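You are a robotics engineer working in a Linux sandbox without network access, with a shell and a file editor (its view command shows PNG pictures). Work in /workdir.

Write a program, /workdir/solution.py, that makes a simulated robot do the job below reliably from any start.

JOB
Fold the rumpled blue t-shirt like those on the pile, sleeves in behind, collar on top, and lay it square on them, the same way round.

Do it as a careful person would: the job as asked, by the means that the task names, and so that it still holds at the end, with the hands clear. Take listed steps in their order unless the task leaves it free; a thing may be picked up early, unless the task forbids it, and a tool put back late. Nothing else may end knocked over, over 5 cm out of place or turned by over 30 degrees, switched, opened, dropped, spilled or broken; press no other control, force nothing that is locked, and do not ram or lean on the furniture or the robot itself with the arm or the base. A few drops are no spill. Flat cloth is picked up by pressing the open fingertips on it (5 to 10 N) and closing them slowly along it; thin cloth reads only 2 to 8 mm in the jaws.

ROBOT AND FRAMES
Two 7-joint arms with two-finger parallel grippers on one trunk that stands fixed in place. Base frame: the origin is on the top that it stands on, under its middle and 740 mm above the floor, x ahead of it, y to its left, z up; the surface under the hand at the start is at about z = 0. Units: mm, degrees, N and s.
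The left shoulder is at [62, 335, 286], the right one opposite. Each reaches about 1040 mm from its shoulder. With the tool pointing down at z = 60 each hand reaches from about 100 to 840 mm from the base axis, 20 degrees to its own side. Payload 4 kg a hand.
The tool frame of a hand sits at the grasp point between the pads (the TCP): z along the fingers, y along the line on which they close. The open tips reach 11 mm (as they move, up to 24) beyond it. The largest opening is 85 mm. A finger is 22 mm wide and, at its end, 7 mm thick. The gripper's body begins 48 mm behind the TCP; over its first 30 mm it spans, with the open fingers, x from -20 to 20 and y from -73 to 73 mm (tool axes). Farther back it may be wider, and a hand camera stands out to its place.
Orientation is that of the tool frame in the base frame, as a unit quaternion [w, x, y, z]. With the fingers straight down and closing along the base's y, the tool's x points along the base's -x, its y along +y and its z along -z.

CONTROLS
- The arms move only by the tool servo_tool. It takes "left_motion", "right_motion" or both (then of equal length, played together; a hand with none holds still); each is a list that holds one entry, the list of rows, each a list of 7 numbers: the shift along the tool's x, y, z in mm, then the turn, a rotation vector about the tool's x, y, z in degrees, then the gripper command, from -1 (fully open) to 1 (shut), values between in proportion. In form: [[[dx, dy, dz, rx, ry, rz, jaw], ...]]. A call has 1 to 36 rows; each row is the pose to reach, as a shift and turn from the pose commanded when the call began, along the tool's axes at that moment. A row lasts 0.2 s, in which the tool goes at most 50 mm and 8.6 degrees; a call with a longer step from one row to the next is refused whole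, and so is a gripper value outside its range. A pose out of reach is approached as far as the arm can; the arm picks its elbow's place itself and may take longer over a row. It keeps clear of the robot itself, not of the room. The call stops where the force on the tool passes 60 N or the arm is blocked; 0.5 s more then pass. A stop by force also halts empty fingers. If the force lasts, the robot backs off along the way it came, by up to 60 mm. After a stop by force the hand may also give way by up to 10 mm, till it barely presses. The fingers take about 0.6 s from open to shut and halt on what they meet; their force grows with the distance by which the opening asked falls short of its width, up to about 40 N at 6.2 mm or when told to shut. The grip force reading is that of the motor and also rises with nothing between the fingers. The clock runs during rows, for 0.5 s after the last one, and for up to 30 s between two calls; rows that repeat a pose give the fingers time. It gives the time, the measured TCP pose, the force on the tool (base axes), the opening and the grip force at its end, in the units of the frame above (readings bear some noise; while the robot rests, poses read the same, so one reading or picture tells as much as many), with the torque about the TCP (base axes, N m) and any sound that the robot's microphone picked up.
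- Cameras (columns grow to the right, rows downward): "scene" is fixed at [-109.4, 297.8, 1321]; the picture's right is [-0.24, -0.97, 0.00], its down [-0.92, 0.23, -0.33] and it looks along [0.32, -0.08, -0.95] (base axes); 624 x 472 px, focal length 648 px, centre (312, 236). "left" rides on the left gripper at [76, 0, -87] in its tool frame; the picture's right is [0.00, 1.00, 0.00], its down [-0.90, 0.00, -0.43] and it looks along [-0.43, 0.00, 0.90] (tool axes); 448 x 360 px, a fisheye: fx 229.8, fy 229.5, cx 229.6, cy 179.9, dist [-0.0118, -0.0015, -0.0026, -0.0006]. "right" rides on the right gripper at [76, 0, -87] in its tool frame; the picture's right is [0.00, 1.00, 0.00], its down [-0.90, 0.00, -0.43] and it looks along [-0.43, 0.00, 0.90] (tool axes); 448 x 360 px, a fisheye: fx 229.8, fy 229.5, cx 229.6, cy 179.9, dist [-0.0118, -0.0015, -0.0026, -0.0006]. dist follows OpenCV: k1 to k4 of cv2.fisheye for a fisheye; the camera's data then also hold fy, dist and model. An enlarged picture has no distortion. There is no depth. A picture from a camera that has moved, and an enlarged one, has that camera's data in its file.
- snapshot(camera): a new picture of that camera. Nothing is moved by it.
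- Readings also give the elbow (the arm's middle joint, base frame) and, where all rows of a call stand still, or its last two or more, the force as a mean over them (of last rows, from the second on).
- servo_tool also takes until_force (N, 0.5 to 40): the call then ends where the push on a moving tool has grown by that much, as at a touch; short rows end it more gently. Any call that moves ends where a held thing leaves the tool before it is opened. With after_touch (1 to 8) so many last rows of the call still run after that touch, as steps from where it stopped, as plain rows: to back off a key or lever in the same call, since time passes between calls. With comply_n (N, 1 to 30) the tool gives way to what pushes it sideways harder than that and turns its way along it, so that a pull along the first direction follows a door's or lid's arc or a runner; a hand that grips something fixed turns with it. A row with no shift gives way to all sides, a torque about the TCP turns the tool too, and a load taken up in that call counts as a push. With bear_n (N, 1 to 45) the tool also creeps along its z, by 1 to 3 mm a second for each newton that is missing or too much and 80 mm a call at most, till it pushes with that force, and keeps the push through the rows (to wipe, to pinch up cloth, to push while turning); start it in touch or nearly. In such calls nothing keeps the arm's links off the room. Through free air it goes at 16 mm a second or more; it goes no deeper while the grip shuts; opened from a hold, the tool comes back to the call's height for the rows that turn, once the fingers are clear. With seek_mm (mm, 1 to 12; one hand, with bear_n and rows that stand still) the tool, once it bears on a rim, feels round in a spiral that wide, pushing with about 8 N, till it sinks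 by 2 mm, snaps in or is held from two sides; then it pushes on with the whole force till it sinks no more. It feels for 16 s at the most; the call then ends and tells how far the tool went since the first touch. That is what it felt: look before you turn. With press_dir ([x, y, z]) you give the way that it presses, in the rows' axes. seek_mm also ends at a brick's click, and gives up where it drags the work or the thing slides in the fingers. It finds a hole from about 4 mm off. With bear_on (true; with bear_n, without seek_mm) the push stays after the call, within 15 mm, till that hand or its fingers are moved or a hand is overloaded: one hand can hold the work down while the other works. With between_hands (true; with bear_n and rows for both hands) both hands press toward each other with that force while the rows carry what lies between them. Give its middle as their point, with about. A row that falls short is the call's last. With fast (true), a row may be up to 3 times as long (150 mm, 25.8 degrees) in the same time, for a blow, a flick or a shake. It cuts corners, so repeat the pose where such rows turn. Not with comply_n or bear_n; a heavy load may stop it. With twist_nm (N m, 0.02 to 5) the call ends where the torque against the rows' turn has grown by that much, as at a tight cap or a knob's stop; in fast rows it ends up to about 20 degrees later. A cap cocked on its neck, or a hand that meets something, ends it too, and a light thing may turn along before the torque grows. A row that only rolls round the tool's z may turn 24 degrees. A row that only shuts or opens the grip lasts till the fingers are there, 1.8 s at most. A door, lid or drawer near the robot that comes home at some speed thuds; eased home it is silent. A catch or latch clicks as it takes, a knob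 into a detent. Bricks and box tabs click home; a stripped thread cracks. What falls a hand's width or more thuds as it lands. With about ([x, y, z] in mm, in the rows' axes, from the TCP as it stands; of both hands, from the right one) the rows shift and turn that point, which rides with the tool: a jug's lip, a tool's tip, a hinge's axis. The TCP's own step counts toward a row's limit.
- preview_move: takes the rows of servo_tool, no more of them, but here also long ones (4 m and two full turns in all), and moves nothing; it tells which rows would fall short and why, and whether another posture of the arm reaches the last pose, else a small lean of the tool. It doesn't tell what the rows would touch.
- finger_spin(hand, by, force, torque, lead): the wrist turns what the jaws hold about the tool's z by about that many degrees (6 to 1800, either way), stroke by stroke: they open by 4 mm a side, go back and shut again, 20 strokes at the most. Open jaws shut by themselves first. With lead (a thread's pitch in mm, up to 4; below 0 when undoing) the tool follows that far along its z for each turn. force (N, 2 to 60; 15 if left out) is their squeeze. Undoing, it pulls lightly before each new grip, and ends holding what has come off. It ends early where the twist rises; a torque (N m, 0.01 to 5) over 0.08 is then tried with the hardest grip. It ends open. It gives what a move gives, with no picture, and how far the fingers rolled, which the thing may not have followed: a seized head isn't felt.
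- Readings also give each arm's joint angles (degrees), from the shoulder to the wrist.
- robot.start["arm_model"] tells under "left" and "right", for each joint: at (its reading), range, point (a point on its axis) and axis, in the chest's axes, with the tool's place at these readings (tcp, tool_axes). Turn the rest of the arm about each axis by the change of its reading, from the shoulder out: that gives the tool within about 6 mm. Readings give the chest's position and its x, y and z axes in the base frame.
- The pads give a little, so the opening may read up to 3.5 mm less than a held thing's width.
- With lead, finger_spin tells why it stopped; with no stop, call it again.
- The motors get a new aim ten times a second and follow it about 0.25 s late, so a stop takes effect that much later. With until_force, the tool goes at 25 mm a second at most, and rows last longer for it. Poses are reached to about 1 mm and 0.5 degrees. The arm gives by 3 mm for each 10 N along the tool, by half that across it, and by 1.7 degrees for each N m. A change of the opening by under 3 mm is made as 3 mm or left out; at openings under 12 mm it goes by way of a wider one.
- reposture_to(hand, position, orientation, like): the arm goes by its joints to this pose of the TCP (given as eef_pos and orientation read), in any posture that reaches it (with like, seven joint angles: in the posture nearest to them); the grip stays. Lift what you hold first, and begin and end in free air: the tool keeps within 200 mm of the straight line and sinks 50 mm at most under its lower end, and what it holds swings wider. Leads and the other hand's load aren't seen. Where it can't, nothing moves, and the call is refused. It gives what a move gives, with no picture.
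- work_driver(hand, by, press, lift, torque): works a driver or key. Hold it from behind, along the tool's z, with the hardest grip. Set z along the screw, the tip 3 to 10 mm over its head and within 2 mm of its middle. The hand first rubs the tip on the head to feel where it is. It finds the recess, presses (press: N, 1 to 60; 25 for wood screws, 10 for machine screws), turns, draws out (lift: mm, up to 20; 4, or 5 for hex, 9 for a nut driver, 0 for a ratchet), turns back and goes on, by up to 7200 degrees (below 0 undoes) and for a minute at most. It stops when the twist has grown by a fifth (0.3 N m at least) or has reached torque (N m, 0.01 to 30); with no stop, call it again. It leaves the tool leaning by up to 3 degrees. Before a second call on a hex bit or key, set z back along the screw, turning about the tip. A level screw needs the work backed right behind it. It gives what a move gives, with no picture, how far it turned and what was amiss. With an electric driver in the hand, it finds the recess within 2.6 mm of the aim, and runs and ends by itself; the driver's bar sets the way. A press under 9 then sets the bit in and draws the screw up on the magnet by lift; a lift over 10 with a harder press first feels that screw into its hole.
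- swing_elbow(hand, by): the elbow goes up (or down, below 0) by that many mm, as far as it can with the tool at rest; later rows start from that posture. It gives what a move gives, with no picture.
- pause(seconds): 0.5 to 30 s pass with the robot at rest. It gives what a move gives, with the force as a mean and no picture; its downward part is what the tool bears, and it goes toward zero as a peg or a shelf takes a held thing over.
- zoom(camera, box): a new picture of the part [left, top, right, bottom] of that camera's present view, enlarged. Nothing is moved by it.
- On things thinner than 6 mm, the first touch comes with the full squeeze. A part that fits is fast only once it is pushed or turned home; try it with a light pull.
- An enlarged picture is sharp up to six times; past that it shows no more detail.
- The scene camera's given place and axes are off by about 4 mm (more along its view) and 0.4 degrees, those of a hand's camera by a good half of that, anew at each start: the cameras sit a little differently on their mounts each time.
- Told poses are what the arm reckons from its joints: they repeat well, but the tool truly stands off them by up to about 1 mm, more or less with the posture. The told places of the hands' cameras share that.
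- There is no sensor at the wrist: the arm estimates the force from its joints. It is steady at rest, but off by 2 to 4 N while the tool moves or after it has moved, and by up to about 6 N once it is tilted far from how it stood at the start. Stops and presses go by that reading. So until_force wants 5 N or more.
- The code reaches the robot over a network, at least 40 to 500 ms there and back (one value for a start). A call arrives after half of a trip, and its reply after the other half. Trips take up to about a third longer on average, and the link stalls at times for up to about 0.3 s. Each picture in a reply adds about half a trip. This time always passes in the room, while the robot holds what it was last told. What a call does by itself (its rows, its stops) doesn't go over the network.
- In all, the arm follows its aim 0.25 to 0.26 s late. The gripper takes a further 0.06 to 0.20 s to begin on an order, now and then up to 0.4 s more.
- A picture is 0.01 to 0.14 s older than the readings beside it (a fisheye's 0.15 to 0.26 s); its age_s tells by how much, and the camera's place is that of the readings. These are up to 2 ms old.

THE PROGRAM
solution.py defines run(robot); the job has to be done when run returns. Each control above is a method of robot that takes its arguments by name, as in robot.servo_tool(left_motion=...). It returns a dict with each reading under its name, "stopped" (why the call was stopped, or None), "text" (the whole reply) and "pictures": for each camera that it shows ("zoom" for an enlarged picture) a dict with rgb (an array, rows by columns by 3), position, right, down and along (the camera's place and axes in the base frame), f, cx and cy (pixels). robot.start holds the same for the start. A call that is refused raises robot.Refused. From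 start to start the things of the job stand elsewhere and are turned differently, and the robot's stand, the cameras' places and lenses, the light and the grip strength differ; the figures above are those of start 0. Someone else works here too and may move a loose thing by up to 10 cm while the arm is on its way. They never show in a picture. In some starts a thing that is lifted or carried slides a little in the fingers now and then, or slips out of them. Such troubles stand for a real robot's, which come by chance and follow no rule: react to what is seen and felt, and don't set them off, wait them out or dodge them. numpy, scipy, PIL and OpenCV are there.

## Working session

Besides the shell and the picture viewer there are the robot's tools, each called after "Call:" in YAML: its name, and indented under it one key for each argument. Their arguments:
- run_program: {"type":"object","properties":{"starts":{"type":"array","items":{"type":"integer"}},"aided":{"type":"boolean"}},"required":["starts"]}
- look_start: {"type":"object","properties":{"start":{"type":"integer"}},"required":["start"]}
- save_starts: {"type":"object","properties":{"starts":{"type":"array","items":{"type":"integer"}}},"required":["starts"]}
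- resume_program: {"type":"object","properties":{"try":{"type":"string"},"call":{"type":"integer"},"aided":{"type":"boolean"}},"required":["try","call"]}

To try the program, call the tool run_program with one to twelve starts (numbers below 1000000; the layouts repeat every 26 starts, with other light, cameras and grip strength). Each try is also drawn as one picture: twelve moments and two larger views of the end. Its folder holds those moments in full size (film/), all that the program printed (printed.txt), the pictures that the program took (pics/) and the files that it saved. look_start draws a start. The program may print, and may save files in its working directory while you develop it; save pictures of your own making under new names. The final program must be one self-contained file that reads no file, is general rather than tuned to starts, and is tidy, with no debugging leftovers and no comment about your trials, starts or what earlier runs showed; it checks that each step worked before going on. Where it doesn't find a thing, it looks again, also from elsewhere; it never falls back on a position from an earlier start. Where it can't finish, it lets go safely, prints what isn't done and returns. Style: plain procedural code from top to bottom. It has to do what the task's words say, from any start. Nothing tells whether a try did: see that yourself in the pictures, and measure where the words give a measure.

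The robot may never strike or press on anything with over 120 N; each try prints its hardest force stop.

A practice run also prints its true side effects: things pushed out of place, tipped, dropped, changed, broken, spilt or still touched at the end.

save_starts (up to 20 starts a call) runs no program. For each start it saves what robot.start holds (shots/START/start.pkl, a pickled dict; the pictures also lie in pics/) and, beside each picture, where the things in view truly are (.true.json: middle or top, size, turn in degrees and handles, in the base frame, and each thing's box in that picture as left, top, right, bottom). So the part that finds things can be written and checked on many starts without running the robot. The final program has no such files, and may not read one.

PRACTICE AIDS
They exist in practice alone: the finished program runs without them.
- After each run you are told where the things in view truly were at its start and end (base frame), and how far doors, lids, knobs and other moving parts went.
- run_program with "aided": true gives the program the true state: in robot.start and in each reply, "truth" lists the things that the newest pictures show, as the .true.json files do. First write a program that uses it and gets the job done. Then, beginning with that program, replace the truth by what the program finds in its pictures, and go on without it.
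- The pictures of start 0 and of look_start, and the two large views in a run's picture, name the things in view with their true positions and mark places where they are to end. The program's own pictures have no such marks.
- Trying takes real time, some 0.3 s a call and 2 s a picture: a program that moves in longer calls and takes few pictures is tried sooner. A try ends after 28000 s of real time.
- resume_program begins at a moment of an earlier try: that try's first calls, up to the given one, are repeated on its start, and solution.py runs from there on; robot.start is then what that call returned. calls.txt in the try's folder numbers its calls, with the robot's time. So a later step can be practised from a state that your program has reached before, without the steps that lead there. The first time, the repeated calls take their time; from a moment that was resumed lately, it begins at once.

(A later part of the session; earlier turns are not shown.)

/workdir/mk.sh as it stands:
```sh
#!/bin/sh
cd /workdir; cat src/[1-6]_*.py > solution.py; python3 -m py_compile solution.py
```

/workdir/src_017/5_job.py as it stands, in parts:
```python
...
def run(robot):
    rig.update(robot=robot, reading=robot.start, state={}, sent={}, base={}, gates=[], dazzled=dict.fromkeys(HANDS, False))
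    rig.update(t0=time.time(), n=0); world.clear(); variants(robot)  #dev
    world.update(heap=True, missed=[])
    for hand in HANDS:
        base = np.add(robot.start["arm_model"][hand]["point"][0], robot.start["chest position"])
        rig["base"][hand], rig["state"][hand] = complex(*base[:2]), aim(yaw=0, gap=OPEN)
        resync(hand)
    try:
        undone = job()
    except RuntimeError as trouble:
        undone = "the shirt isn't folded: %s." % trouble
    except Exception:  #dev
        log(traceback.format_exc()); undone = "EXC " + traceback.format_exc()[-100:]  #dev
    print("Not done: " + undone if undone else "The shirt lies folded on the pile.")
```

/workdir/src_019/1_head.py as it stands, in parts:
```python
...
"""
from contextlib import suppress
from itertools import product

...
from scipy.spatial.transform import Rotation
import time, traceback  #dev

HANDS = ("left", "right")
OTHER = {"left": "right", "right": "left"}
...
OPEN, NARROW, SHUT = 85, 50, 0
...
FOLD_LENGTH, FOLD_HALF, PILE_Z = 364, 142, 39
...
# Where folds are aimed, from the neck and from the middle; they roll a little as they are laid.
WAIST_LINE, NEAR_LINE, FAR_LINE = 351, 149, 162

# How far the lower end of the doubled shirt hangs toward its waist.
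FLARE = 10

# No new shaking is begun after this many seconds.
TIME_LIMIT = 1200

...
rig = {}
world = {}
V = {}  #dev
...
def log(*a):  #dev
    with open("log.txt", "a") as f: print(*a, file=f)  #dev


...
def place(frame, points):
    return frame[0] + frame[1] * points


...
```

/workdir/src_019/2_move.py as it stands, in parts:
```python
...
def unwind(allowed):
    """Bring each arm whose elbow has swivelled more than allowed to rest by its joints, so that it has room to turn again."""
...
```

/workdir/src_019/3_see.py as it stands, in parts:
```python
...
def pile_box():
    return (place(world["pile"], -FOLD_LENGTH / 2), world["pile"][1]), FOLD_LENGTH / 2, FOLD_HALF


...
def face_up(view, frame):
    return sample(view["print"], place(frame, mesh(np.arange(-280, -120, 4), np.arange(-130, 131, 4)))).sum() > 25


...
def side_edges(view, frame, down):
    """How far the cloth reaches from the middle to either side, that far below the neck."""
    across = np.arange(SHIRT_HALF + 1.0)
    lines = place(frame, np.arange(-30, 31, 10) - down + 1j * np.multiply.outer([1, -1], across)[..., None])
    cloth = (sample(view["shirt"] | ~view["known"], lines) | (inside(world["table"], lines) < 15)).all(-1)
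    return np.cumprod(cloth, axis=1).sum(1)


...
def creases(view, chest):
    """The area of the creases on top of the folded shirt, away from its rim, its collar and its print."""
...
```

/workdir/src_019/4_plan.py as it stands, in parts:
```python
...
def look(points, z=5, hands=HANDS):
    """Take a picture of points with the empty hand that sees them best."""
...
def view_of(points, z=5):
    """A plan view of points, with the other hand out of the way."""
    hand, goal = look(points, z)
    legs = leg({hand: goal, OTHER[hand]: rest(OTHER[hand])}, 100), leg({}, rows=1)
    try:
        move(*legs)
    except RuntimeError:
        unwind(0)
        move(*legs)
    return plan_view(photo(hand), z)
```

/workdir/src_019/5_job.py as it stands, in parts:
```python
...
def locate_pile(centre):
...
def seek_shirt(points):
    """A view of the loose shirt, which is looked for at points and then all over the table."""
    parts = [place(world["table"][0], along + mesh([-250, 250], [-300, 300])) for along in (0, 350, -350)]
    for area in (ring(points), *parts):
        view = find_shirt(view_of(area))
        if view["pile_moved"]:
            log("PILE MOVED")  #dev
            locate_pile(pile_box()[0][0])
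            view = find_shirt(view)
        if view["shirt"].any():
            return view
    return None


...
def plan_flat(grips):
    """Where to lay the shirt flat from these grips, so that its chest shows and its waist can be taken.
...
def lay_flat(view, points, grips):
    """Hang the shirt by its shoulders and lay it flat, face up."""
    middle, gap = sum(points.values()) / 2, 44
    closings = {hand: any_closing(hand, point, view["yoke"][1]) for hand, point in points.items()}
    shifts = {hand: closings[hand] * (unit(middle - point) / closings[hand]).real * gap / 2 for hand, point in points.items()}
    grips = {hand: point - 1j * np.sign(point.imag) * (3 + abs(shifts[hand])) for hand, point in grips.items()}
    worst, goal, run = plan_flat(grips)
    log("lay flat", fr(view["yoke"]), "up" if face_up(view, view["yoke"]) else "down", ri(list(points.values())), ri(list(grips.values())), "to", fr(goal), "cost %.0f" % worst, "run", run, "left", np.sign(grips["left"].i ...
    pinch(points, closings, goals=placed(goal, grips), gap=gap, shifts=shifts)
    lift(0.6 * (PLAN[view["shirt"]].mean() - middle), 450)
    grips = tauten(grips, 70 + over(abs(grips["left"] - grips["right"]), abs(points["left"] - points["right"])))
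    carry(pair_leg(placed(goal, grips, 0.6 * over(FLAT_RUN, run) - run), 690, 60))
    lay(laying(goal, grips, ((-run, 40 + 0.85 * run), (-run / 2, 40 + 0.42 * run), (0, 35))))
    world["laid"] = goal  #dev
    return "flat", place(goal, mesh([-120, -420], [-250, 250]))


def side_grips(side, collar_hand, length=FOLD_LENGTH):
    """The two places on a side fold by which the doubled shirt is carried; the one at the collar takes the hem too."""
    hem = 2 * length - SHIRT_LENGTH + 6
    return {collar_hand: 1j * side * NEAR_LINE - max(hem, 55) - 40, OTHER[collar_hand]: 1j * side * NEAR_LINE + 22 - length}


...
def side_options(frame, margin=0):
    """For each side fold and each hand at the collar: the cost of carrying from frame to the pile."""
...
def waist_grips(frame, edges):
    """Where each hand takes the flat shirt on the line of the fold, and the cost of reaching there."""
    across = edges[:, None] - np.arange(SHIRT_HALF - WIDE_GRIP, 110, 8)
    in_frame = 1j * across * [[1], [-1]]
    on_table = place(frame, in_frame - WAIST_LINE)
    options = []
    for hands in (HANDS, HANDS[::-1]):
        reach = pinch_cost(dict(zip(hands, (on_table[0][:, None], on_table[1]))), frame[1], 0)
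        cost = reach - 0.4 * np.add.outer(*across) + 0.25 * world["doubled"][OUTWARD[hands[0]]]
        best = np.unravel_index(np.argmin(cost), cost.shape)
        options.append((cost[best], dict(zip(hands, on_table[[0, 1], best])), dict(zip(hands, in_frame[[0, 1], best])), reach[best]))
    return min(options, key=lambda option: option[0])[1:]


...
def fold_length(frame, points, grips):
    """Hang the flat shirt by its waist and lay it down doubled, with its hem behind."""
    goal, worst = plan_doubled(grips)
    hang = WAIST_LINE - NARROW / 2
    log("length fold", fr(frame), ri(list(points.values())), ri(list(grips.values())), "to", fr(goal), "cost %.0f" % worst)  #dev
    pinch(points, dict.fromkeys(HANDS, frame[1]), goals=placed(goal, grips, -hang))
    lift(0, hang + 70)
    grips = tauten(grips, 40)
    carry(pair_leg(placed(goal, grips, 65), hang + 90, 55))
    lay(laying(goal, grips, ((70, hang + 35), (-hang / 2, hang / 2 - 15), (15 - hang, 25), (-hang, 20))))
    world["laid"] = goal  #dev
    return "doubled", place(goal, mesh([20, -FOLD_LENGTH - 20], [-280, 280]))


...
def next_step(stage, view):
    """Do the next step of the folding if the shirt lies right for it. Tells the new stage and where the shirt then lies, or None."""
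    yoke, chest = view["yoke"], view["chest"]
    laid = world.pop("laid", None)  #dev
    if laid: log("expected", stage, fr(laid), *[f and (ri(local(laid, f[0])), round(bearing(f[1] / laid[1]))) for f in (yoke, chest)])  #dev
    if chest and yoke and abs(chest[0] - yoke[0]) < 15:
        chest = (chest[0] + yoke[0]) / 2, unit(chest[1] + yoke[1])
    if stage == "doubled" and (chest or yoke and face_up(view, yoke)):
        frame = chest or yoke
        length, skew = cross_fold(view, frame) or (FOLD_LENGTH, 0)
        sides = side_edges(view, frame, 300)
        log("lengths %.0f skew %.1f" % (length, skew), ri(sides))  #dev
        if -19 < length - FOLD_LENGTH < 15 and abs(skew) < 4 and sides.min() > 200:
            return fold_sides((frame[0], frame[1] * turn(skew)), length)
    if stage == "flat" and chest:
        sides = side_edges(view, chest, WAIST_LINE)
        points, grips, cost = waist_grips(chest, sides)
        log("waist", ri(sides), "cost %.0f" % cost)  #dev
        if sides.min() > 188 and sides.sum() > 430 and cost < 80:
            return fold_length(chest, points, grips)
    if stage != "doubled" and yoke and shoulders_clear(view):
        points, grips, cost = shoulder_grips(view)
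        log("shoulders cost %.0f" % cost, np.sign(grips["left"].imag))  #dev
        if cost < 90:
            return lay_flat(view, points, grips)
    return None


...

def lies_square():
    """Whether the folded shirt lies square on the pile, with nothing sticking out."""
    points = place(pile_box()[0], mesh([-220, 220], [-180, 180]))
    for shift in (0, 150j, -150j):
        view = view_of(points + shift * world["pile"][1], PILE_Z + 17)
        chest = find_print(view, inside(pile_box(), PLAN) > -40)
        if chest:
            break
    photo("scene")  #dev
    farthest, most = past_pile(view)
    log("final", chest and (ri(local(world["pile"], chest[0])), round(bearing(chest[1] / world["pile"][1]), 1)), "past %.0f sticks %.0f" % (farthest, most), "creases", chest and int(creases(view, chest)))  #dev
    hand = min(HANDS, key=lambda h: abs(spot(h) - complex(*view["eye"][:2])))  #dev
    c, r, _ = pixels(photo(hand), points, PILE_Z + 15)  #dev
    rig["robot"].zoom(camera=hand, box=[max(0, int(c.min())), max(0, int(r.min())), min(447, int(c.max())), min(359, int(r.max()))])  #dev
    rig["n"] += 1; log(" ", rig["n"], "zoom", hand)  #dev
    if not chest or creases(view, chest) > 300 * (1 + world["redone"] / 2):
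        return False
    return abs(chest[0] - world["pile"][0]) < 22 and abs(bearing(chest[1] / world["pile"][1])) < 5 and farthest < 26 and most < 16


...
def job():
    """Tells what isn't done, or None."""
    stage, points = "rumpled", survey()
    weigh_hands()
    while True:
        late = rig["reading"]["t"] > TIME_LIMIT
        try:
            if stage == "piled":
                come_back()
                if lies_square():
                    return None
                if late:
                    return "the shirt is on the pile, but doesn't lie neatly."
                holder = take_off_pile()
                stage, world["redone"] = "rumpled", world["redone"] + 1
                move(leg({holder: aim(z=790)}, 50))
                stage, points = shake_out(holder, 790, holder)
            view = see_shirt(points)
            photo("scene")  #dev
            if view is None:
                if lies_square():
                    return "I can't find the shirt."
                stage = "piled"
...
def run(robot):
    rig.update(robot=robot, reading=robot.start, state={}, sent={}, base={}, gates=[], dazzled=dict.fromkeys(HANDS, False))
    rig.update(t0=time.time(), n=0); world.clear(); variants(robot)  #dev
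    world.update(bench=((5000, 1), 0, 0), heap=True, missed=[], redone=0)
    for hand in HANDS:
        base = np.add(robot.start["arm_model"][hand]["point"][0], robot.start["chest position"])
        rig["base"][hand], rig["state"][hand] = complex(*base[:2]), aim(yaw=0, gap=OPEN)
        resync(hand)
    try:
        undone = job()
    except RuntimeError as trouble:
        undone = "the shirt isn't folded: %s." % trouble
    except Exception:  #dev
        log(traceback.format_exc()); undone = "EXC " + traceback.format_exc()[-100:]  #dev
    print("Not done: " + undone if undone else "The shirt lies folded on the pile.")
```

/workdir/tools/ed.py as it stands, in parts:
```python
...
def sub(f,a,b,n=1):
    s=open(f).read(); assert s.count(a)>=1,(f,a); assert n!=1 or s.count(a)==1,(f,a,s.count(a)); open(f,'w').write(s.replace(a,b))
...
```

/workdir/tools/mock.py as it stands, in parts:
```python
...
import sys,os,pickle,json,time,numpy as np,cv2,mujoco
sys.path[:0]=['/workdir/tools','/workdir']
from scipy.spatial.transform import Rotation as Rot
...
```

```bash
cd /workdir && cat tools/ed.py && python3 - <<'E'
import sys; sys.path[:0]=['/workdir/tools']
from ed import *
sub(H,'''from contextlib import suppress
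''','''import time
from contextlib import suppress
''')
sub(H,'import time, traceback  #dev','import traceback  #dev')
sub(H,'''WAIST_LINE, NEAR_LINE, FAR_LINE = 351, 149, 162
''','''WAIST_LINE, NEAR_LINE, FAR_LINE = 350, 149, 162

# How much lower the waist fold settles in a shirt that was turned over and drawn well out.
WAIST_CREEP = 7
''')
sub(H,'FLARE = 10','FLARE = 8')
sub(H,'''# No new shaking is begun after this many seconds.
TIME_LIMIT = 1200''','''# No new shaking is begun after this many seconds on the robot's clock, or on the computer's.
ROBOT_TIME, COMPUTER_TIME = 1500, 15000''')
sub(J,'''    worst, goal, run = plan_flat(grips)
''','''    worst, goal, run = plan_flat(grips)
    world["waist"] = WAIST_LINE - WAIST_CREEP * (run > 400 and not face_up(view, view["yoke"]))
''')
sub(J,'on_table = place(frame, in_frame - WAIST_LINE)','on_table = place(frame, in_frame - world["waist"])')
sub(J,'hang = WAIST_LINE - NARROW / 2','hang = world["waist"] - NARROW / 2')
sub(J,'max(hem, 55) - 40','max(hem, 55) - 38')
sub(J,'''    locate_pile(pile_box()[0][0])
    costs = side_options(frame)''','''    locate_pile(pile_box()[0][0])
    unwind(20)
    costs = side_options(frame)''')
sub(P,'''    hand, goal = look(points, z)
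    legs =''','''    unwind(100)
    hand, goal = look(points, z)
    legs =''')
sub(J,'side_edges(view, frame, 300)','side_edges(view, frame, 285)')
sub(J,'-19 < length - FOLD_LENGTH < 15','-23 < length - FOLD_LENGTH < 13')
sub(J,'sides.sum() > 430','sides.sum() > 415')
sub(J,'creases(view, chest) > 300 * (1 + world["redone"] / 2)','creases(view, chest) > 70 + 300 * time_used() ** 2')
sub(J,'world["pile"][1])) < 5 and','world["pile"][1])) < 7 and')
sub(J,'''def lies_square():
    """Whether the folded shirt lies square on the pile, with nothing sticking out."""''','''def time_used():
    return max(rig["reading"]["t"] / ROBOT_TIME, (time.monotonic() - rig["began"]) / COMPUTER_TIME)


def lies_square():
    """Whether the folded shirt lies smooth and square on the pile. Slight creases pass when little time is left."""''')
sub(J,'late = rig["reading"]["t"] > TIME_LIMIT','late = time_used() > 1')
sub(J,'stage, world["redone"] = "rumpled", world["redone"] + 1','stage = "rumpled"')
sub(J,'heap=True, missed=[], redone=0)','heap=True, missed=[])')
sub(J,'rig.update(robot=robot, reading=robot.start, state={}, sent={}, base={}, gates=[], dazzled','rig.update(robot=robot, began=time.monotonic(), reading=robot.start, state={}, sent={}, base={}, gates=[], dazzled')
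E
sed -n 1,200p tools/mock.py
```

```text
H,M,SEE,P,J=['/workdir/src/'+x for x in('1_head.py','2_move.py','3_see.py','4_plan.py','5_job.py')]
def sub(f,a,b,n=1):
    s=open(f).read(); assert s.count(a)>=1,(f,a); assert n!=1 or s.count(a)==1,(f,a,s.count(a)); open(f,'w').write(s.replace(a,b))
def cut(f,a,b,new):
    s=open(f).read(); i=s.index(a); j=s.index(b,i+1) if b else len(s); open(f,'w').write(s[:i]+new+s[j:])
# rough stand-in for the robot: single-layer cloth without self contact, kinematic arms, flat rendering
import sys,os,pickle,json,time,numpy as np,cv2,mujoco
sys.path[:0]=['/workdir/tools','/workdir']
from scipy.spatial.transform import Rotation as Rot
from cloth import pattern
from kin import Arm
from geo import project
H=('left','right'); LAY=json.load(open('/workdir/tools/layouts.json')); LAY['10']['c']=[290,-180]
for i,p in {0:[[-200,-200],-135],3:[[-195,-205],-140],9:[[-260,-215],-135],14:[[-220,-200],-130],21:[[-200,200],-45],24:[[-200,190],-50],5:[[145,-620],-90],23:[[90,-600],-92]}.items():
    if not LAY[str(i)]['pile']: LAY[str(i)]['pile']=p
if os.path.exists('/workdir/tools/piles.json'):
    for i,p in json.load(open('/workdir/tools/piles.json')).items(): LAY[i]['pile']=p
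def bench(i):
    i%=26; L=LAY[str(i)]; n=np.exp(1j*np.radians(180 if i in(2,4,10,17) else -45 if i in(0,3,9,14) else 0 if i in(5,15,23) else -135 if i in(21,24) else 45))
    return (complex(*L['c'])+n*(768+365j),n),400,415
def inb(b,p):
    q=(p-b[0][0])/b[0][1]; return np.minimum(b[1]-abs(q.real),b[2]-abs(q.imag))
def seg(a,b,c,d):
    t=np.linspace(0,1,9)[:,None]; return np.linalg.norm((a+t*(b-a))[:,None]-(c+t*(d-c))[None],axis=-1).min()
class Refused(Exception): pass
class Robot:
    Refused=Refused
    def __init__(s,i,young=1.2e4):
        s.start=pickle.load(open(f'/workdir/shots/{i%26}/start.pkl','rb')); s.r=dict(s.start); s.L=L=LAY[str(i%26)]; s.rng=np.random.default_rng(i); s.film=[]; s.warn=[]; s.b=bench(i)
        s.P,s.T=pattern(33); n=s.n=len(s.P); pc,py=L['pile']; s.pc=complex(*pc); s.pd=np.exp(1j*np.radians(py+90)); s.tc=complex(*L['c']); s.td=np.exp(1j*np.radians(L['a']))
        q=(s.P[:,0]+1j*(s.P[:,1]-330))*np.exp(2j*np.pi*s.rng.random())+complex(*L['heap'])
        bodies=''.join(f'<body name="b{k}" pos="{q[k].real/1e3} {q[k].imag/1e3} 0.05"><joint type="slide" axis="1 0 0"/><joint type="slide" axis="0 1 0"/><joint type="slide" axis="0 0 1"/><geom size="0.004" mass="{0.16/n}" contype="0" conaffinity="1" friction="0.6" solref="0.01 1"/></body>' for k in range(n))
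        s.m=m=mujoco.MjModel.from_xml_string(f'''<mujoco><size memory="60M"/><option timestep="0.005" solver="CG" iterations="30" tolerance="1e-5" jacobian="sparse"/>
<worldbody><geom type="plane" size="3 3 .1" friction="0.6" conaffinity="0"/><geom type="box" size=".186 .143 .039" pos="{pc[0]/1e3} {pc[1]/1e3} 0" euler="0 0 {py+90}" friction="0.6" conaffinity="0"/>{bodies}</worldbody>
<deformable><flex name="c" dim="2" radius="0.002" body="{' '.join(f'b{k}' for k in range(n))}" vertex="{' '.join(['0']*3*n)}" element="{' '.join(map(str,s.T.ravel()))}"><contact contype="0" conaffinity="0" selfcollide="none" internal="false"/>
<elasticity young="{young}" poisson="0" thickness="0.006" elastic2d="bend"/></flex></deformable><equality><flex flex="c" solref="0.01 1" solimp="0.97 0.99 0.001"/></equality></mujoco>''')
        s.d=mujoco.MjData(m); m.dof_damping[:]=0.16/n*4; s.x0=np.c_[q.real,q.imag,q.real*0+50]; s.pins={h:{} for h in H}; s.layer=np.zeros(n); s.clock=0; s.M0=m.dof_M0.copy()
        s.arm={h:Arm(s.start,h) for h in H}; s.q={h:np.array(s.start[h+'_joint angles'],float) for h in H}; s.gap={h:85 for h in H}
        s.pose={h:(np.array(s.r[h+'_eef_pos'],float),Rot.from_quat(np.roll(s.r[h+'_orientation'],-1))) for h in H}
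        k=int(np.argmin(np.linalg.norm(s.P-[s.rng.normal()*50,330+s.rng.normal()*50],axis=1))); s.pins['left']={k:np.zeros(3)}; s.mass(); hp=np.array(L['heap'],float)
        for z,tt,j in((550,2,0),(550,1,0),(250,1.2,25),(130,.6,25),(20,.6,0)): s.step({'left':np.r_[hp+s.rng.normal(size=2)*j,z]},tt)
        s.pins['left']={}; s.mass(); s.step({},0.6); x=s.X(); s.d.qpos[:]+=np.tile(np.r_[hp-(x[:,:2].max(0)+x[:,:2].min(0))/2,0],n)/1e3; s.heap=True
    def X(s): return s.x0+s.d.qpos.reshape(-1,3)*1e3
    def mass(s):
        s.m.dof_M0[:]=s.M0; s.m.dof_armature[:]=0
        for h in H:
            for k in s.pins[h]: s.m.dof_M0[3*k:3*k+3]=100; s.m.dof_armature[3*k:3*k+3]=100
    def floor(s,p):
        q=(p[...,0]+1j*p[...,1]-s.pc)/s.pd; return 39.*((abs(q.real)<186)&(abs(q.imag)<143))
    def step(s,tips,T):
        N=int(round(T/0.005)); x=s.X(); idx=[];v=[]
        for h,p in tips.items():
            for k,o in s.pins[h].items(): idx.append(k); v.append((p+o-x[k])/1e3/T)
        if idx: s.frozen=False
        if getattr(s,'frozen',0): return
        if not idx and abs(s.d.qvel).max()<0.01 and s.clock: return
        for j in range(N):
            if idx: s.d.qvel.reshape(-1,3)[idx]=v
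            mujoco.mj_step(s.m,s.d)
        s.clock+=1; x=s.X(); h=x[:,2]-s.floor(x); s.layer=np.where(h>14,s.clock+h/50,s.layer)
    def tip(s,h): return s.pose[h][0]+s.pose[h][1].apply([0,0,24])
    def grip(s,h,g):
        if g>1 and s.pins[h]:
            s.pins[h]={}; s.mass()
            if getattr(s,'taut',None) is not None and not any(s.pins.values()) and os.environ.get('IDEAL'):
                a,b=[complex(*s.tip(k)[:2]) for k in H]; mid=(a+b)/2; u=(a-b)/abs(a-b); n=1j*u*np.sign(((s.taut-mid)/(1j*u)).real)
                sg=1 if s.rng.random()<.7 else -1; import solution; sg=1 if solution.V.get('sleeve')=='left' else -1; Q=(s.P[:,0]*(1 if s.rng.random()<.5 else -1)+1j*s.P[:,1]-(-349+189j))/(.784+.621j); z=mid+sg*u*(379-Q.real)+n*(abs(Q.imag)-80)
                x=np.c_[z.real,z.imag,z.real*0]; x[:,2]=s.floor(x)+5; s.d.qpos[:]=((x-s.x0)/1e3).ravel(); s.d.qvel[:]=0; s.layer=s.clock+(Q.imag>0)*1.; s.frozen=True
            if not any(s.pins.values()): s.taut=None
        if g<1<s.gap[h]:
            p=s.tip(h); x=s.X(); e=s.pose[h][1].inv().apply(x-p); dist=np.hypot(e[:,0],e[:,1]*0.7); ok=np.where((dist<27)&(abs(x[:,2]-p[2])<(90 if s.heap else 30)))[0]
            if len(ok):
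                if s.heap: ok=[ok[np.argmax(s.layer[ok])]]; s.heap=False
                pick=[]
                for k in sorted(ok,key=lambda k:dist[k]):
                    if all(np.linalg.norm(s.P[k]-s.P[j])>70 for j in pick): pick.append(k)
                s.pins[h]={k:np.r_[(x[k]-p)[:2],0] for k in pick}; s.mass(); s.say('grip',h,[s.P[k].round().tolist() for k in pick])
        s.gap[h]=g
    def say(s,*a): print('   MOCK',*a,file=open('log.txt','a'))
    def check(s,hs):
        W={}; pts={}
        for h in H:
            if h in hs:
                s.q[h],e=s.arm[h].ik(s.pose[h][0],s.pose[h][1].as_matrix(),s.q[h],it=12,margin=1); W['ik '+h]=(-e*300,-8)
            p,R,P,A=s.arm[h].fk(s.q[h]); pts[h]=[P[1],P[3],P[5],s.tip(h)]
            W['mast '+h]=(min(seg(a,b,np.array([25,0,0.]),np.array([-238,0,1000.])) for a,b in zip(pts[h],pts[h][1:])),72)
            e=s.pose[h][0]+s.pose[h][1].apply([[0,45,0],[0,-45,0],[0,70,-65],[0,-70,-65],[98,25,-87],[98,-25,-87],[-45,0,-130],[45,0,-130]]); W['bench '+h]=(-np.minimum(inb(s.b,e@[1,1j,0]),160-e[:,2]).max(),8)
        W['arms']=(min(seg(a,b,c,d) for a,b in zip(pts['left'],pts['left'][1:]) for c,d in zip(pts['right'],pts['right'][1:])),108)
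        x=s.X(); q=(x[:,0]+1j*x[:,1]-s.tc)/s.td; W['off table']=(-(((abs(q.real)>600)|(abs(q.imag)>350))&(x[:,2]<15)).mean()*100,-12)
        W['cloth on bench']=(-np.where(x[:,2]<180,inb(s.b,x@[1,1j,0]),-99).max(),-15); W['cloth over things']=(-np.where(x[:,2]<420,inb(s.b,x@[1,1j,0]),-99).max(),-70)
        for k,(v,lim) in W.items():
            if v<lim: s.w[k]=min(s.w.get(k,1e9),round(v))
    def reply(s,dt,stopped=None):
        s.r['t']=round(s.r['t']+dt,1); s.r['stopped']=stopped; s.r['text']=''
        for h in H:
            s.r[h+'_eef_pos']=s.pose[h][0].tolist(); s.r[h+'_orientation']=np.roll(s.pose[h][1].as_quat(),1).tolist(); s.r[h+'_joint angles']=s.q[h].tolist()
            s.r[h+'_opening']=5.0 if s.pins[h] else round(s.gap[h],1)
        return dict(s.r)
    def servo_tool(s,fast=False,bear_n=None,until_force=None,**kw):
        rows={h:np.array(kw[h+'_motion'][0]) for h in H if h+'_motion' in kw}; k=3 if fast else 1; s.w={}; stopped=None
        assert not(fast and bear_n) and len({len(r) for r in rows.values()})==1
        for h,r in rows.items():
            assert 0<len(r)<=36 and np.isfinite(r).all(); a=np.vstack([np.zeros(7),r]); R=Rot.from_rotvec(a[:,3:6],degrees=True)
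            if np.linalg.norm(np.diff(a[:,:3],axis=0),axis=1).max()>50*k or np.degrees((R[:-1].inv()*R[1:]).magnitude()).max()>8.6*k: s.say('STEP TOO LONG'); raise Refused('step')
        if bear_n:
            for h in rows: p=s.tip(h); s.pose[h][0][2]+=s.floor(p)+3-p[2]
        p0=dict(s.pose)
        for i in range(len(r)):
            for h in rows: s.pose[h]=(p0[h][0]+p0[h][1].apply(rows[h][i,:3]),p0[h][1]*Rot.from_rotvec(rows[h][i,3:6],degrees=True))
            s.step({h:s.tip(h) for h in H},0.2)
            for h in rows: s.grip(h,(1-rows[h][i,6])*42.5)
            s.check(rows)
            if until_force and len(rows)==1 and s.tip(h)[2]<s.floor(s.tip(h))+6: stopped='touch'; break
            if all(s.pins.values()):
                x=s.X(); e=max(np.linalg.norm(x[a]-x[b])-np.linalg.norm(s.P[a]-s.P[b]) for a in s.pins['left'] for b in s.pins['right'])
                if e>0 and until_force: stopped='touch'; break
                if e>25: s.w['overstretch']=round(e)
        s.step({h:s.tip(h) for h in H},0.6)
        if until_force and len(rows)>1 and np.linalg.norm(s.tip('left')-s.tip('right'))>570: s.taut=complex(*(s.tip('left')+s.tip('right'))[:2])/2
        if s.w: s.say('WARN',s.w); s.warn.append(s.w)
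        return s.reply(0.2*(i+1)+0.8+(1.8 if bear_n else 0),stopped)
    def pause(s,seconds): s.step({h:s.tip(h) for h in H},seconds); return s.reply(seconds)
    def reposture_to(s,hand,position,orientation,like=None):
        s.pose[hand]=(np.array(position),Rot.from_quat(np.roll(orientation,-1))); s.q[hand]=s.arm[hand].ik(position,s.pose[hand][1].as_matrix(),like)[0]; return s.reply(8)
    def render(s,p,shape):
        c,r=np.meshgrid(np.arange(shape[1])-p['cx'],np.arange(shape[0])-p['cy']); rr=np.hypot(c,r)/p['f']+1e-9
        th=rr*(1+0.0135*rr*rr) if 'model' in p else np.arctan(rr); k=np.sin(th)/rr/p['f']
        D=(c*k)[...,None]*p['right']+(r*k)[...,None]*p['down']+np.cos(th)[...,None]*p['along']
        def hit(z): t=(z-p['position'][2])/np.minimum(D[...,2],-1e-3); return complex(*p['position'][:2])+t*(D[...,0]+1j*D[...,1])
        im=np.full((*shape,3),(110,105,100),np.uint8); g=hit(0); q=(g-s.tc)/s.td; im[(abs(q.real)<600)&(abs(q.imag)<350)]=(200,195,170)
        for b in(0,-70,60+330j,60-330j): im[abs(g-b)<46]=(60,62,70) if abs(b)<100 else (225,225,225)
        for z in(5,20,35):
            q=(hit(z)-s.pc)/s.pd-186; a=abs(q.imag); im[(q.real>-372)&(a<143)&(q.real<-np.where(a<73,25*(1-(a/73)**2),.473*(a-73)))]=(75,100,155) if z>30 else (50,65,110)
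        im[(abs(q.real+185)<20)&(a<100)]=(225,220,215); im[(abs(q.real+228)<10)&(a<100)]=(150,125,105)
        d=inb(s.b,hit(160)); im[d>0]=(140,140,145); im[(d>0)&(inb((s.b[0],400,315),hit(160))>0)]=(205,170,120)
        x=s.X(); uv=project(p,x); L=s.layer[s.T].mean(1)
        for t in s.T[np.argsort(L)]:
            if abs(uv[t]).max()>1500 or np.ptp(uv[t],axis=0).max()>200: continue
            nrm=np.cross(x[t[1]]-x[t[0]],x[t[2]]-x[t[0]]); up=nrm@(p['position']-x[t[0]])>0; m=s.P[t].mean(0); sh=0.7+0.3*abs(nrm[2])/np.linalg.norm(nrm)
            col=np.array((70,90,140) if up else (60,85,130))*sh
            cv2.fillConvexPoly(im,np.int32(uv[t]*16),col.tolist(),8,4)
            if up and abs(m[0])<130 and 120<m[1]<250:
                A=cv2.getAffineTransform(np.float32(s.P[t]),np.float32(uv[t]))
                for y0,y1,c in((156,196,(225,220,215)),(201,207,(190,150,100)),(216,230,(150,125,105))):
                    ar,pl=cv2.intersectConvexConvex(np.float32(s.P[t]),np.float32([[-99,y0],[99,y0],[99,y1],[-99,y1]]))
                    if ar>0: cv2.fillConvexPoly(im,np.int32((pl[:,0]@A[:,:2].T+A[:,2])*16),c,8,4)
        return im
    def zoom(s,camera,box): pass
    def snapshot(s,camera):
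        if camera=='scene':
            p=dict(position=np.array([200,-100,3000.]),right=np.array([0,-1.,0]),down=np.array([-1.,0,0]),along=np.array([0,0,-1.]),f=600,cx=150,cy=140); im=p['rgb']=s.render(p,(280,300)); im=im[:,:,::-1].copy()
            for h in H: cv2.polylines(im,[np.int32(project(p,np.array([[60,330 if h=='left' else -330,0],s.tip(h)])))],False,(0,0,255) if s.pins[h] else (0,200,0))
            s.film.append(im)
        else:
            x,R=s.pose[camera]; p=dict(s.start['pictures'][camera],position=x+R.apply([76,0,-87]),right=R.apply([0,1,0]),down=R.apply([-.9027,0,-.4302]),along=R.apply([-.4302,0,.9027])); p['rgb']=s.render(p,(360,448))
        s.reply(0.3); return {'pictures':{camera:p}}
def one(i):
    import importlib,solution; importlib.reload(solution); d=f'/tmp/mock/{i}'; os.makedirs(d,exist_ok=True); os.chdir(d); open('log.txt','w'); t=time.time()
    def variants(robot): solution.V.update(tol=25,skew=7)
    def cap(name):
        if name=='redo' or solution.rig['reading']['t']>float(os.environ.get('CAP',500)): raise TimeoutError('CAP')
    solution.variants=variants; solution.cap=cap
    r=Robot(i); solution.run(r); r.snapshot('scene')
    from mont import mont
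    mont(r.film,8,'film.png'); x=r.X(); q=(x[:,0]+1j*x[:,1]-r.pc)/r.pd; W={}
    for w in r.warn:
        for k,v in w.items(): W[k]=min(W.get(k,1e9),v)
    L=open('log.txt').read()
    return f"{i} t={r.r['t']} real={time.time()-t:.0f} along {q.real.min()+186:.0f} {q.real.max()-186:.0f} across {q.imag.min()+143:.0f} {q.imag.max()-143:.0f} spread {L.count('spread')} flat {L.count('lay flat')} L1 {L.count('length fold')} L2 {L.count('side fold')} trouble {L.count('TROUBLE')} {W}"
if __name__=='__main__':
    from multiprocessing import Pool
    with Pool(2) as p:
        for r in p.imap(one,[int(a) for a in sys.argv[1:]]): print(r,flush=True)
```

```bash
cd /workdir && cat > src/6_dev.py <<'E'


def variants(robot):  #dev
    global lies_square  #dev
    V.update({'cap_all': 5300}); log(V)  #dev
    real = getattr(lies_square, "real", lies_square)  #dev
    def lies_square():  #dev
        verdict = real(); log("VERDICT", verdict)  #dev
        return verdict  #dev
    lies_square.real = real  #dev
E
./mk.sh && OMP_NUM_THREADS=1 IDEAL=1 CAP=260 python3 tools/mock.py 11 14 2>&1 | tail -5 | cut -c1-250; grep -h "Error\|length fold\|side fold\|final" /tmp/mock/11/log.txt /tmp/mock/14/log.txt | cut -c1-150
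```

```text
TimeoutError: CAP

Not done: EXC                                                         ^^^^^^^^^^^^^^^^^^^^^^^^^
TimeoutError: CAP

length fold [223,-334]@-126.0 [[599,-184],[245,74]] [[0,216],[0,-222]] to [216,56]@132.0 cost 214
    if name=='redo' or solution.rig['reading']['t']>float(os.environ.get('CAP',500)): raise TimeoutError('CAP')
TimeoutError: CAP
length fold [185,355]@135.5 [[276,-42],[580,268]] [[0,219],[0,-215]] to [244,254]@137.5 cost 168
    if name=='redo' or solution.rig['reading']['t']>float(os.environ.get('CAP',500)): raise TimeoutError('CAP')
TimeoutError: CAP
```

```bash
cd /workdir && grep -v "^  [0-9]* \(t \|snap\)" /tmp/mock/11/log.txt | cut -c1-130 | tail -32; OMP_NUM_THREADS=1 IDEAL=1 CAP=330 python3 tools/mock.py 4 15 2>&1 | grep "real=" | cut -c1-250;  grep -h "length fold\|side fold\|final\|^[A-Za-z]*Error" /tmp/mock/4/log.txt /tmp/mock/15/log.txt | cut -c1-150
```

```text
Traceback (most recent call last):
  File "/workdir/solution.py", line 1664, in run
    undone = job()
  File "/workdir/solution.py", line 1641, in job
    result = next_step(stage, view) if len(world["missed"]) < 3 else None
             ~~~~~~~~~^^^^^^^^^^^^^
  File "/workdir/solution.py", line 1553, in next_step
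    return lay_flat(view, points, grips)
  File "/workdir/solution.py", line 1340, in lay_flat
    pinch(points, closings, goals=placed(goal, grips), gap=gap, shifts=shifts)
    ~~~~~^^^^^^^^^^^^^^^^^^^^^^^^^^^^^^^^^^^^^^^^^^^^^^^^^^^^^^^^^^^^^^^^^^^^^
  File "/workdir/solution.py", line 482, in pinch
    gather(points, [leg(above, 100)], **options)
    ~~~~~~^^^^^^^^^^^^^^^^^^^^^^^^^^^^^^^^^^^^^^
  File "/workdir/solution.py", line 458, in gather
    move(*approach, *[leg({hand: aim(z=max(z, (PILE_Z + 25) * (hand in by_pile))) for hand in points}, step)
    ~~~~^^^^^^^^^^^^^^^^^^^^^^^^^^^^^^^^^^^^^^^^^^^^^^^^^^^^^^^^^^^^^^^^^^^^^^^^^^^^^^^^^^^^^^^^^^^^^^^^^^^^
  File "/workdir/solution.py", line 378, in move
    stopped = send(batch, options)
  File "/workdir/solution.py", line 349, in send
    stopped = keep(rig["robot"].servo_tool(**motions, **options))["stopped"]
              ~~~~^^^^^^^^^^^^^^^^^^^^^^^^^^^^^^^^^^^^^^^^^^^^^^^
  File "/workdir/solution.py", line 221, in keep
    cap("all")  #dev
    ~~~^^^^^^^
  File "/workdir/tools/mock.py", line 156, in cap
    if name=='redo' or solution.rig['reading']['t']>float(os.environ.get('CAP',500)): raise TimeoutError('CAP')
                                                                                      ^^^^^^^^^^^^^^^^^^^^^^^^^
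TimeoutError: CAP

4 t=332.3 real=38 along 228 72 across 473 624 spread 2 flat 1 L1 1 L2 1 trouble 0 {}
15 t=331.4 real=39 along 109 194 across 592 967 spread 2 flat 2 L1 2 L2 0 trouble 0 {'cloth on bench': -73, 'cloth over things': -73, 'off table': -19}
length fold [51,-378]@179.3 [[391,-603],[397,-164]] [[0,221],[0,-218]] to [322,2]@115.5 cost 65
side fold [319,25]@113.9 1 left cost 0 [[220,-121],[314,-333]] to [191,140]@-174.6 [[297,0],[528,22]]
final None past 8 sticks 20 creases None
TimeoutError: CAP
length fold [47,-240]@-171.2 [[413,-365],[354,13]] [[0,180],[0,-203]] to [176,224]@163.5 cost 192
length fold [52,-243]@-169.9 [[428,-398],[351,34]] [[0,218],[0,-221]] to [172,218]@164.0 cost 196
TimeoutError: CAP
```

```bash
cd /workdir && python3 - <<'E'
import re
for s in (76,):
    t0=r0=0
    for l in open(f'/workdir/runs/019_start{s}/log.txt'):
        m=re.match(r'\s+(\d+) t ([\d.]+) real (\d+)',l)
        if m:
            t,r=float(m[2]),int(m[3]); print(f'   {m[1]} dt {t-t0:.1f} real {r-r0} ({(r-r0)/(t-t0):.0f})',end=';'); t0,r0=t,r
            if t>260: break
        elif re.match('heap|trail|tip|spread|lay flat|length fold|side fold|final|off pile|corner|taut',l): print('\n'+l[:20].strip(),'t=%.0f'%t0,end=': ')
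E
```

```text
   1 dt 7.2 real 9 (1);   2 dt 1.3 real 3 (2);   3 dt 8.0 real 9 (1);   4 dt 1.2 real 2 (2);   7 dt 2.1 real 7 (3);   10 dt 2.7 real 7 (3);   13 dt 3.1 real 10 (3);   15 dt 2.5 real 4 (2);   17 dt 8.4 real 19 (2);   20 dt 3.5 real 9 (3);
heap right [262,-126 t=40:    21 dt 6.6 real 164 (25);
trail right [192,80] t=47:    22 dt 1.2 real 43 (36);   23 dt 6.7 real 185 (28);
tip [293,39] hang 48 t=54:    25 dt 2.8 real 77 (28);   26 dt 3.8 real 85 (22);   27 dt 2.4 real 70 (29);
trail left [342,-238 t=64:    28 dt 7.1 real 160 (23);
tip [343,-154] hang t=71:    30 dt 3.8 real 78 (21);   31 dt 7.0 real 126 (18);
spread left [138,-25 t=81:    32 dt 4.3 real 101 (23);   33 dt 4.4 real 77 (18);
taut 792 from 633, g t=90:    34 dt 5.6 real 132 (24);   35 dt 1.8 real 22 (12);   36 dt 2.5 real 3 (1);   39 dt 3.7 real 9 (2);   40 dt 2.8 real 4 (1);
lay flat [409,11]@51 t=106:    41 dt 3.5 real 14 (4);   42 dt 7.3 real 173 (24);   43 dt 3.3 real 71 (22);   44 dt 1.9 real 30 (16);
taut 492 from 460, g t=122:    45 dt 3.0 real 49 (16);   46 dt 6.8 real 105 (15);   47 dt 2.6 real 5 (2);   48 dt 2.6 real 4 (2);   51 dt 3.7 real 8 (2);
length fold [145,-36 t=141:    52 dt 5.2 real 21 (4);   53 dt 7.4 real 119 (16);   54 dt 2.9 real 48 (17);   55 dt 1.6 real 21 (13);
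taut 456 from 421, g t=158:    56 dt 4.2 real 85 (20);   57 dt 4.7 real 98 (21);   58 dt 1.9 real 18 (9);   59 dt 3.4 real 5 (1);   62 dt 5.2 real 9 (2);   63 dt 3.5 real 4 (1);
side fold [271,13]@1 t=181:    65 dt 8.1 real 14 (2);   66 dt 1.2 real 20 (17);   67 dt 7.4 real 219 (30);   68 dt 3.4 real 76 (22);   69 dt 1.3 real 20 (15);
taut 228 from 223, g t=203:    70 dt 8.6 real 154 (18);   71 dt 1.6 real 29 (18);   74 dt 9.4 real 263 (28);   75 dt 2.1 real 38 (18);   76 dt 4.1 real 9 (2);   77 dt 5.5 real 10 (2);   78 dt 0.8 real 1 (1);   79 dt 1.3 real 2 (2);   80 dt 7.2 real 8 (1);   81 dt 1.3 real 3 (2);   82 dt 3.1 real 5 (2);
final ('[7,-9]', np. t=248: 
off pile left [-219, t=248:    87 dt 4.8 real 11 (2);   88 dt 0.8 real 1 (1);   89 dt 5.0 real 16 (3);   90 dt 2.2 real 41 (19);
```

```bash
cd /workdir && sed -n '25,33p' runs/019_start76/calls.txt | cut -c1-400; python3 - <<'E'
import re,glob
rows=[]
for f in sorted(glob.glob('/workdir/runs/019_start*/log.txt')):
    prev=None
    for l in open(f):
        m=re.match(r'\s+(\d+) t ([\d.]+) real (\d+).*l\[([-\d,]+)\] f\[([-\d,]+)\] o([\d.]+) J\S+ r\[([-\d,]+)\] f\[([-\d,]+)\] o([\d.]+)',l)
        if not m: continue
        cur=(float(m[2]),[(int(m[4].split(',')[2]),int(m[5].split(',')[2]),float(m[6])),(int(m[7].split(',')[2]),int(m[8].split(',')[2]),float(m[9]))])
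        if prev:
            hs=[i for i in(0,1) if prev[1][i][2]>40 and cur[1][i][2]<15 and prev[1][i][0]<60]
            if len(hs)==1: rows.append((round(cur[0]-prev[0],1),[(prev[1][i],cur[1][i]) for i in hs]))
        prev=cur
for r in sorted(rows)[::3]: print(r)
E
```

```text
25 57.3 s servo_tool
26 61.1 s servo_tool
27 63.5 s servo_tool
28 70.6 s servo_tool
29 70.7 s snapshot
30 74.4 s servo_tool
31 81.4 s servo_tool
32 85.7 s servo_tool
33 90.1 s servo_tool
(2.4, [((25, 2, 50.0), (28, 6, 4.0))])
(3.0, [((25, 0, 49.7), (26, 8, 4.4))])
(3.1, [((26, 1, 49.7), (27, 7, 5.8))])
(3.2, [((25, 1, 50.5), (26, 6, 3.2))])
(3.2, [((27, 0, 50.0), (26, 8, 3.6))])
(3.2, [((28, 1, 50.5), (28, 7, 4.9))])
(3.3, [((27, 1, 50.1), (27, 7, 3.9))])
(3.3, [((27, 3, 50.8), (28, 8, 4.0))])
(3.4, [((26, 1, 50.4), (25, 9, 4.4))])
(3.5, [((26, 0, 50.1), (27, 7, 4.0))])
(3.6, [((27, 0, 49.7), (27, 6, 4.0))])
(3.7, [((24, 7, 50.8), (28, 9, 4.3))])
(3.7, [((59, 4, 69.6), (67, 8, 12.9))])
(3.8, [((28, 1, 50.4), (26, 7, 4.9))])
(4.0, [((30, -2, 50.4), (27, 7, 4.0))])
(4.2, [((27, 2, 50.4), (26, 7, 4.0))])
(4.3, [((26, 2, 49.9), (26, 6, 4.3))])
(7.0, [((25, 1, 49.7), (26, 7, 4.0))])
(7.2, [((25, 2, 50.5), (27, 7, 4.9))])
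(7.4, [((24, 1, 50.0), (27, 7, 6.5))])
(7.4, [((27, 1, 50.0), (27, 7, 4.0))])
(7.5, [((24, 1, 50.4), (26, 7, 4.3))])
(7.5, [((27, 5, 50.8), (30, 7, 7.2))])
(7.6, [((29, 0, 50.8), (26, 7, 4.4))])
(7.8, [((27, 2, 50.4), (26, 7, 3.6))])
(8.3, [((26, 2, 50.0), (24, 5, 5.2))])
```

```bash
cd /workdir && ./mk.sh && rm -rf src_020 && cp -r src src_020
```

```text
(no output)
```

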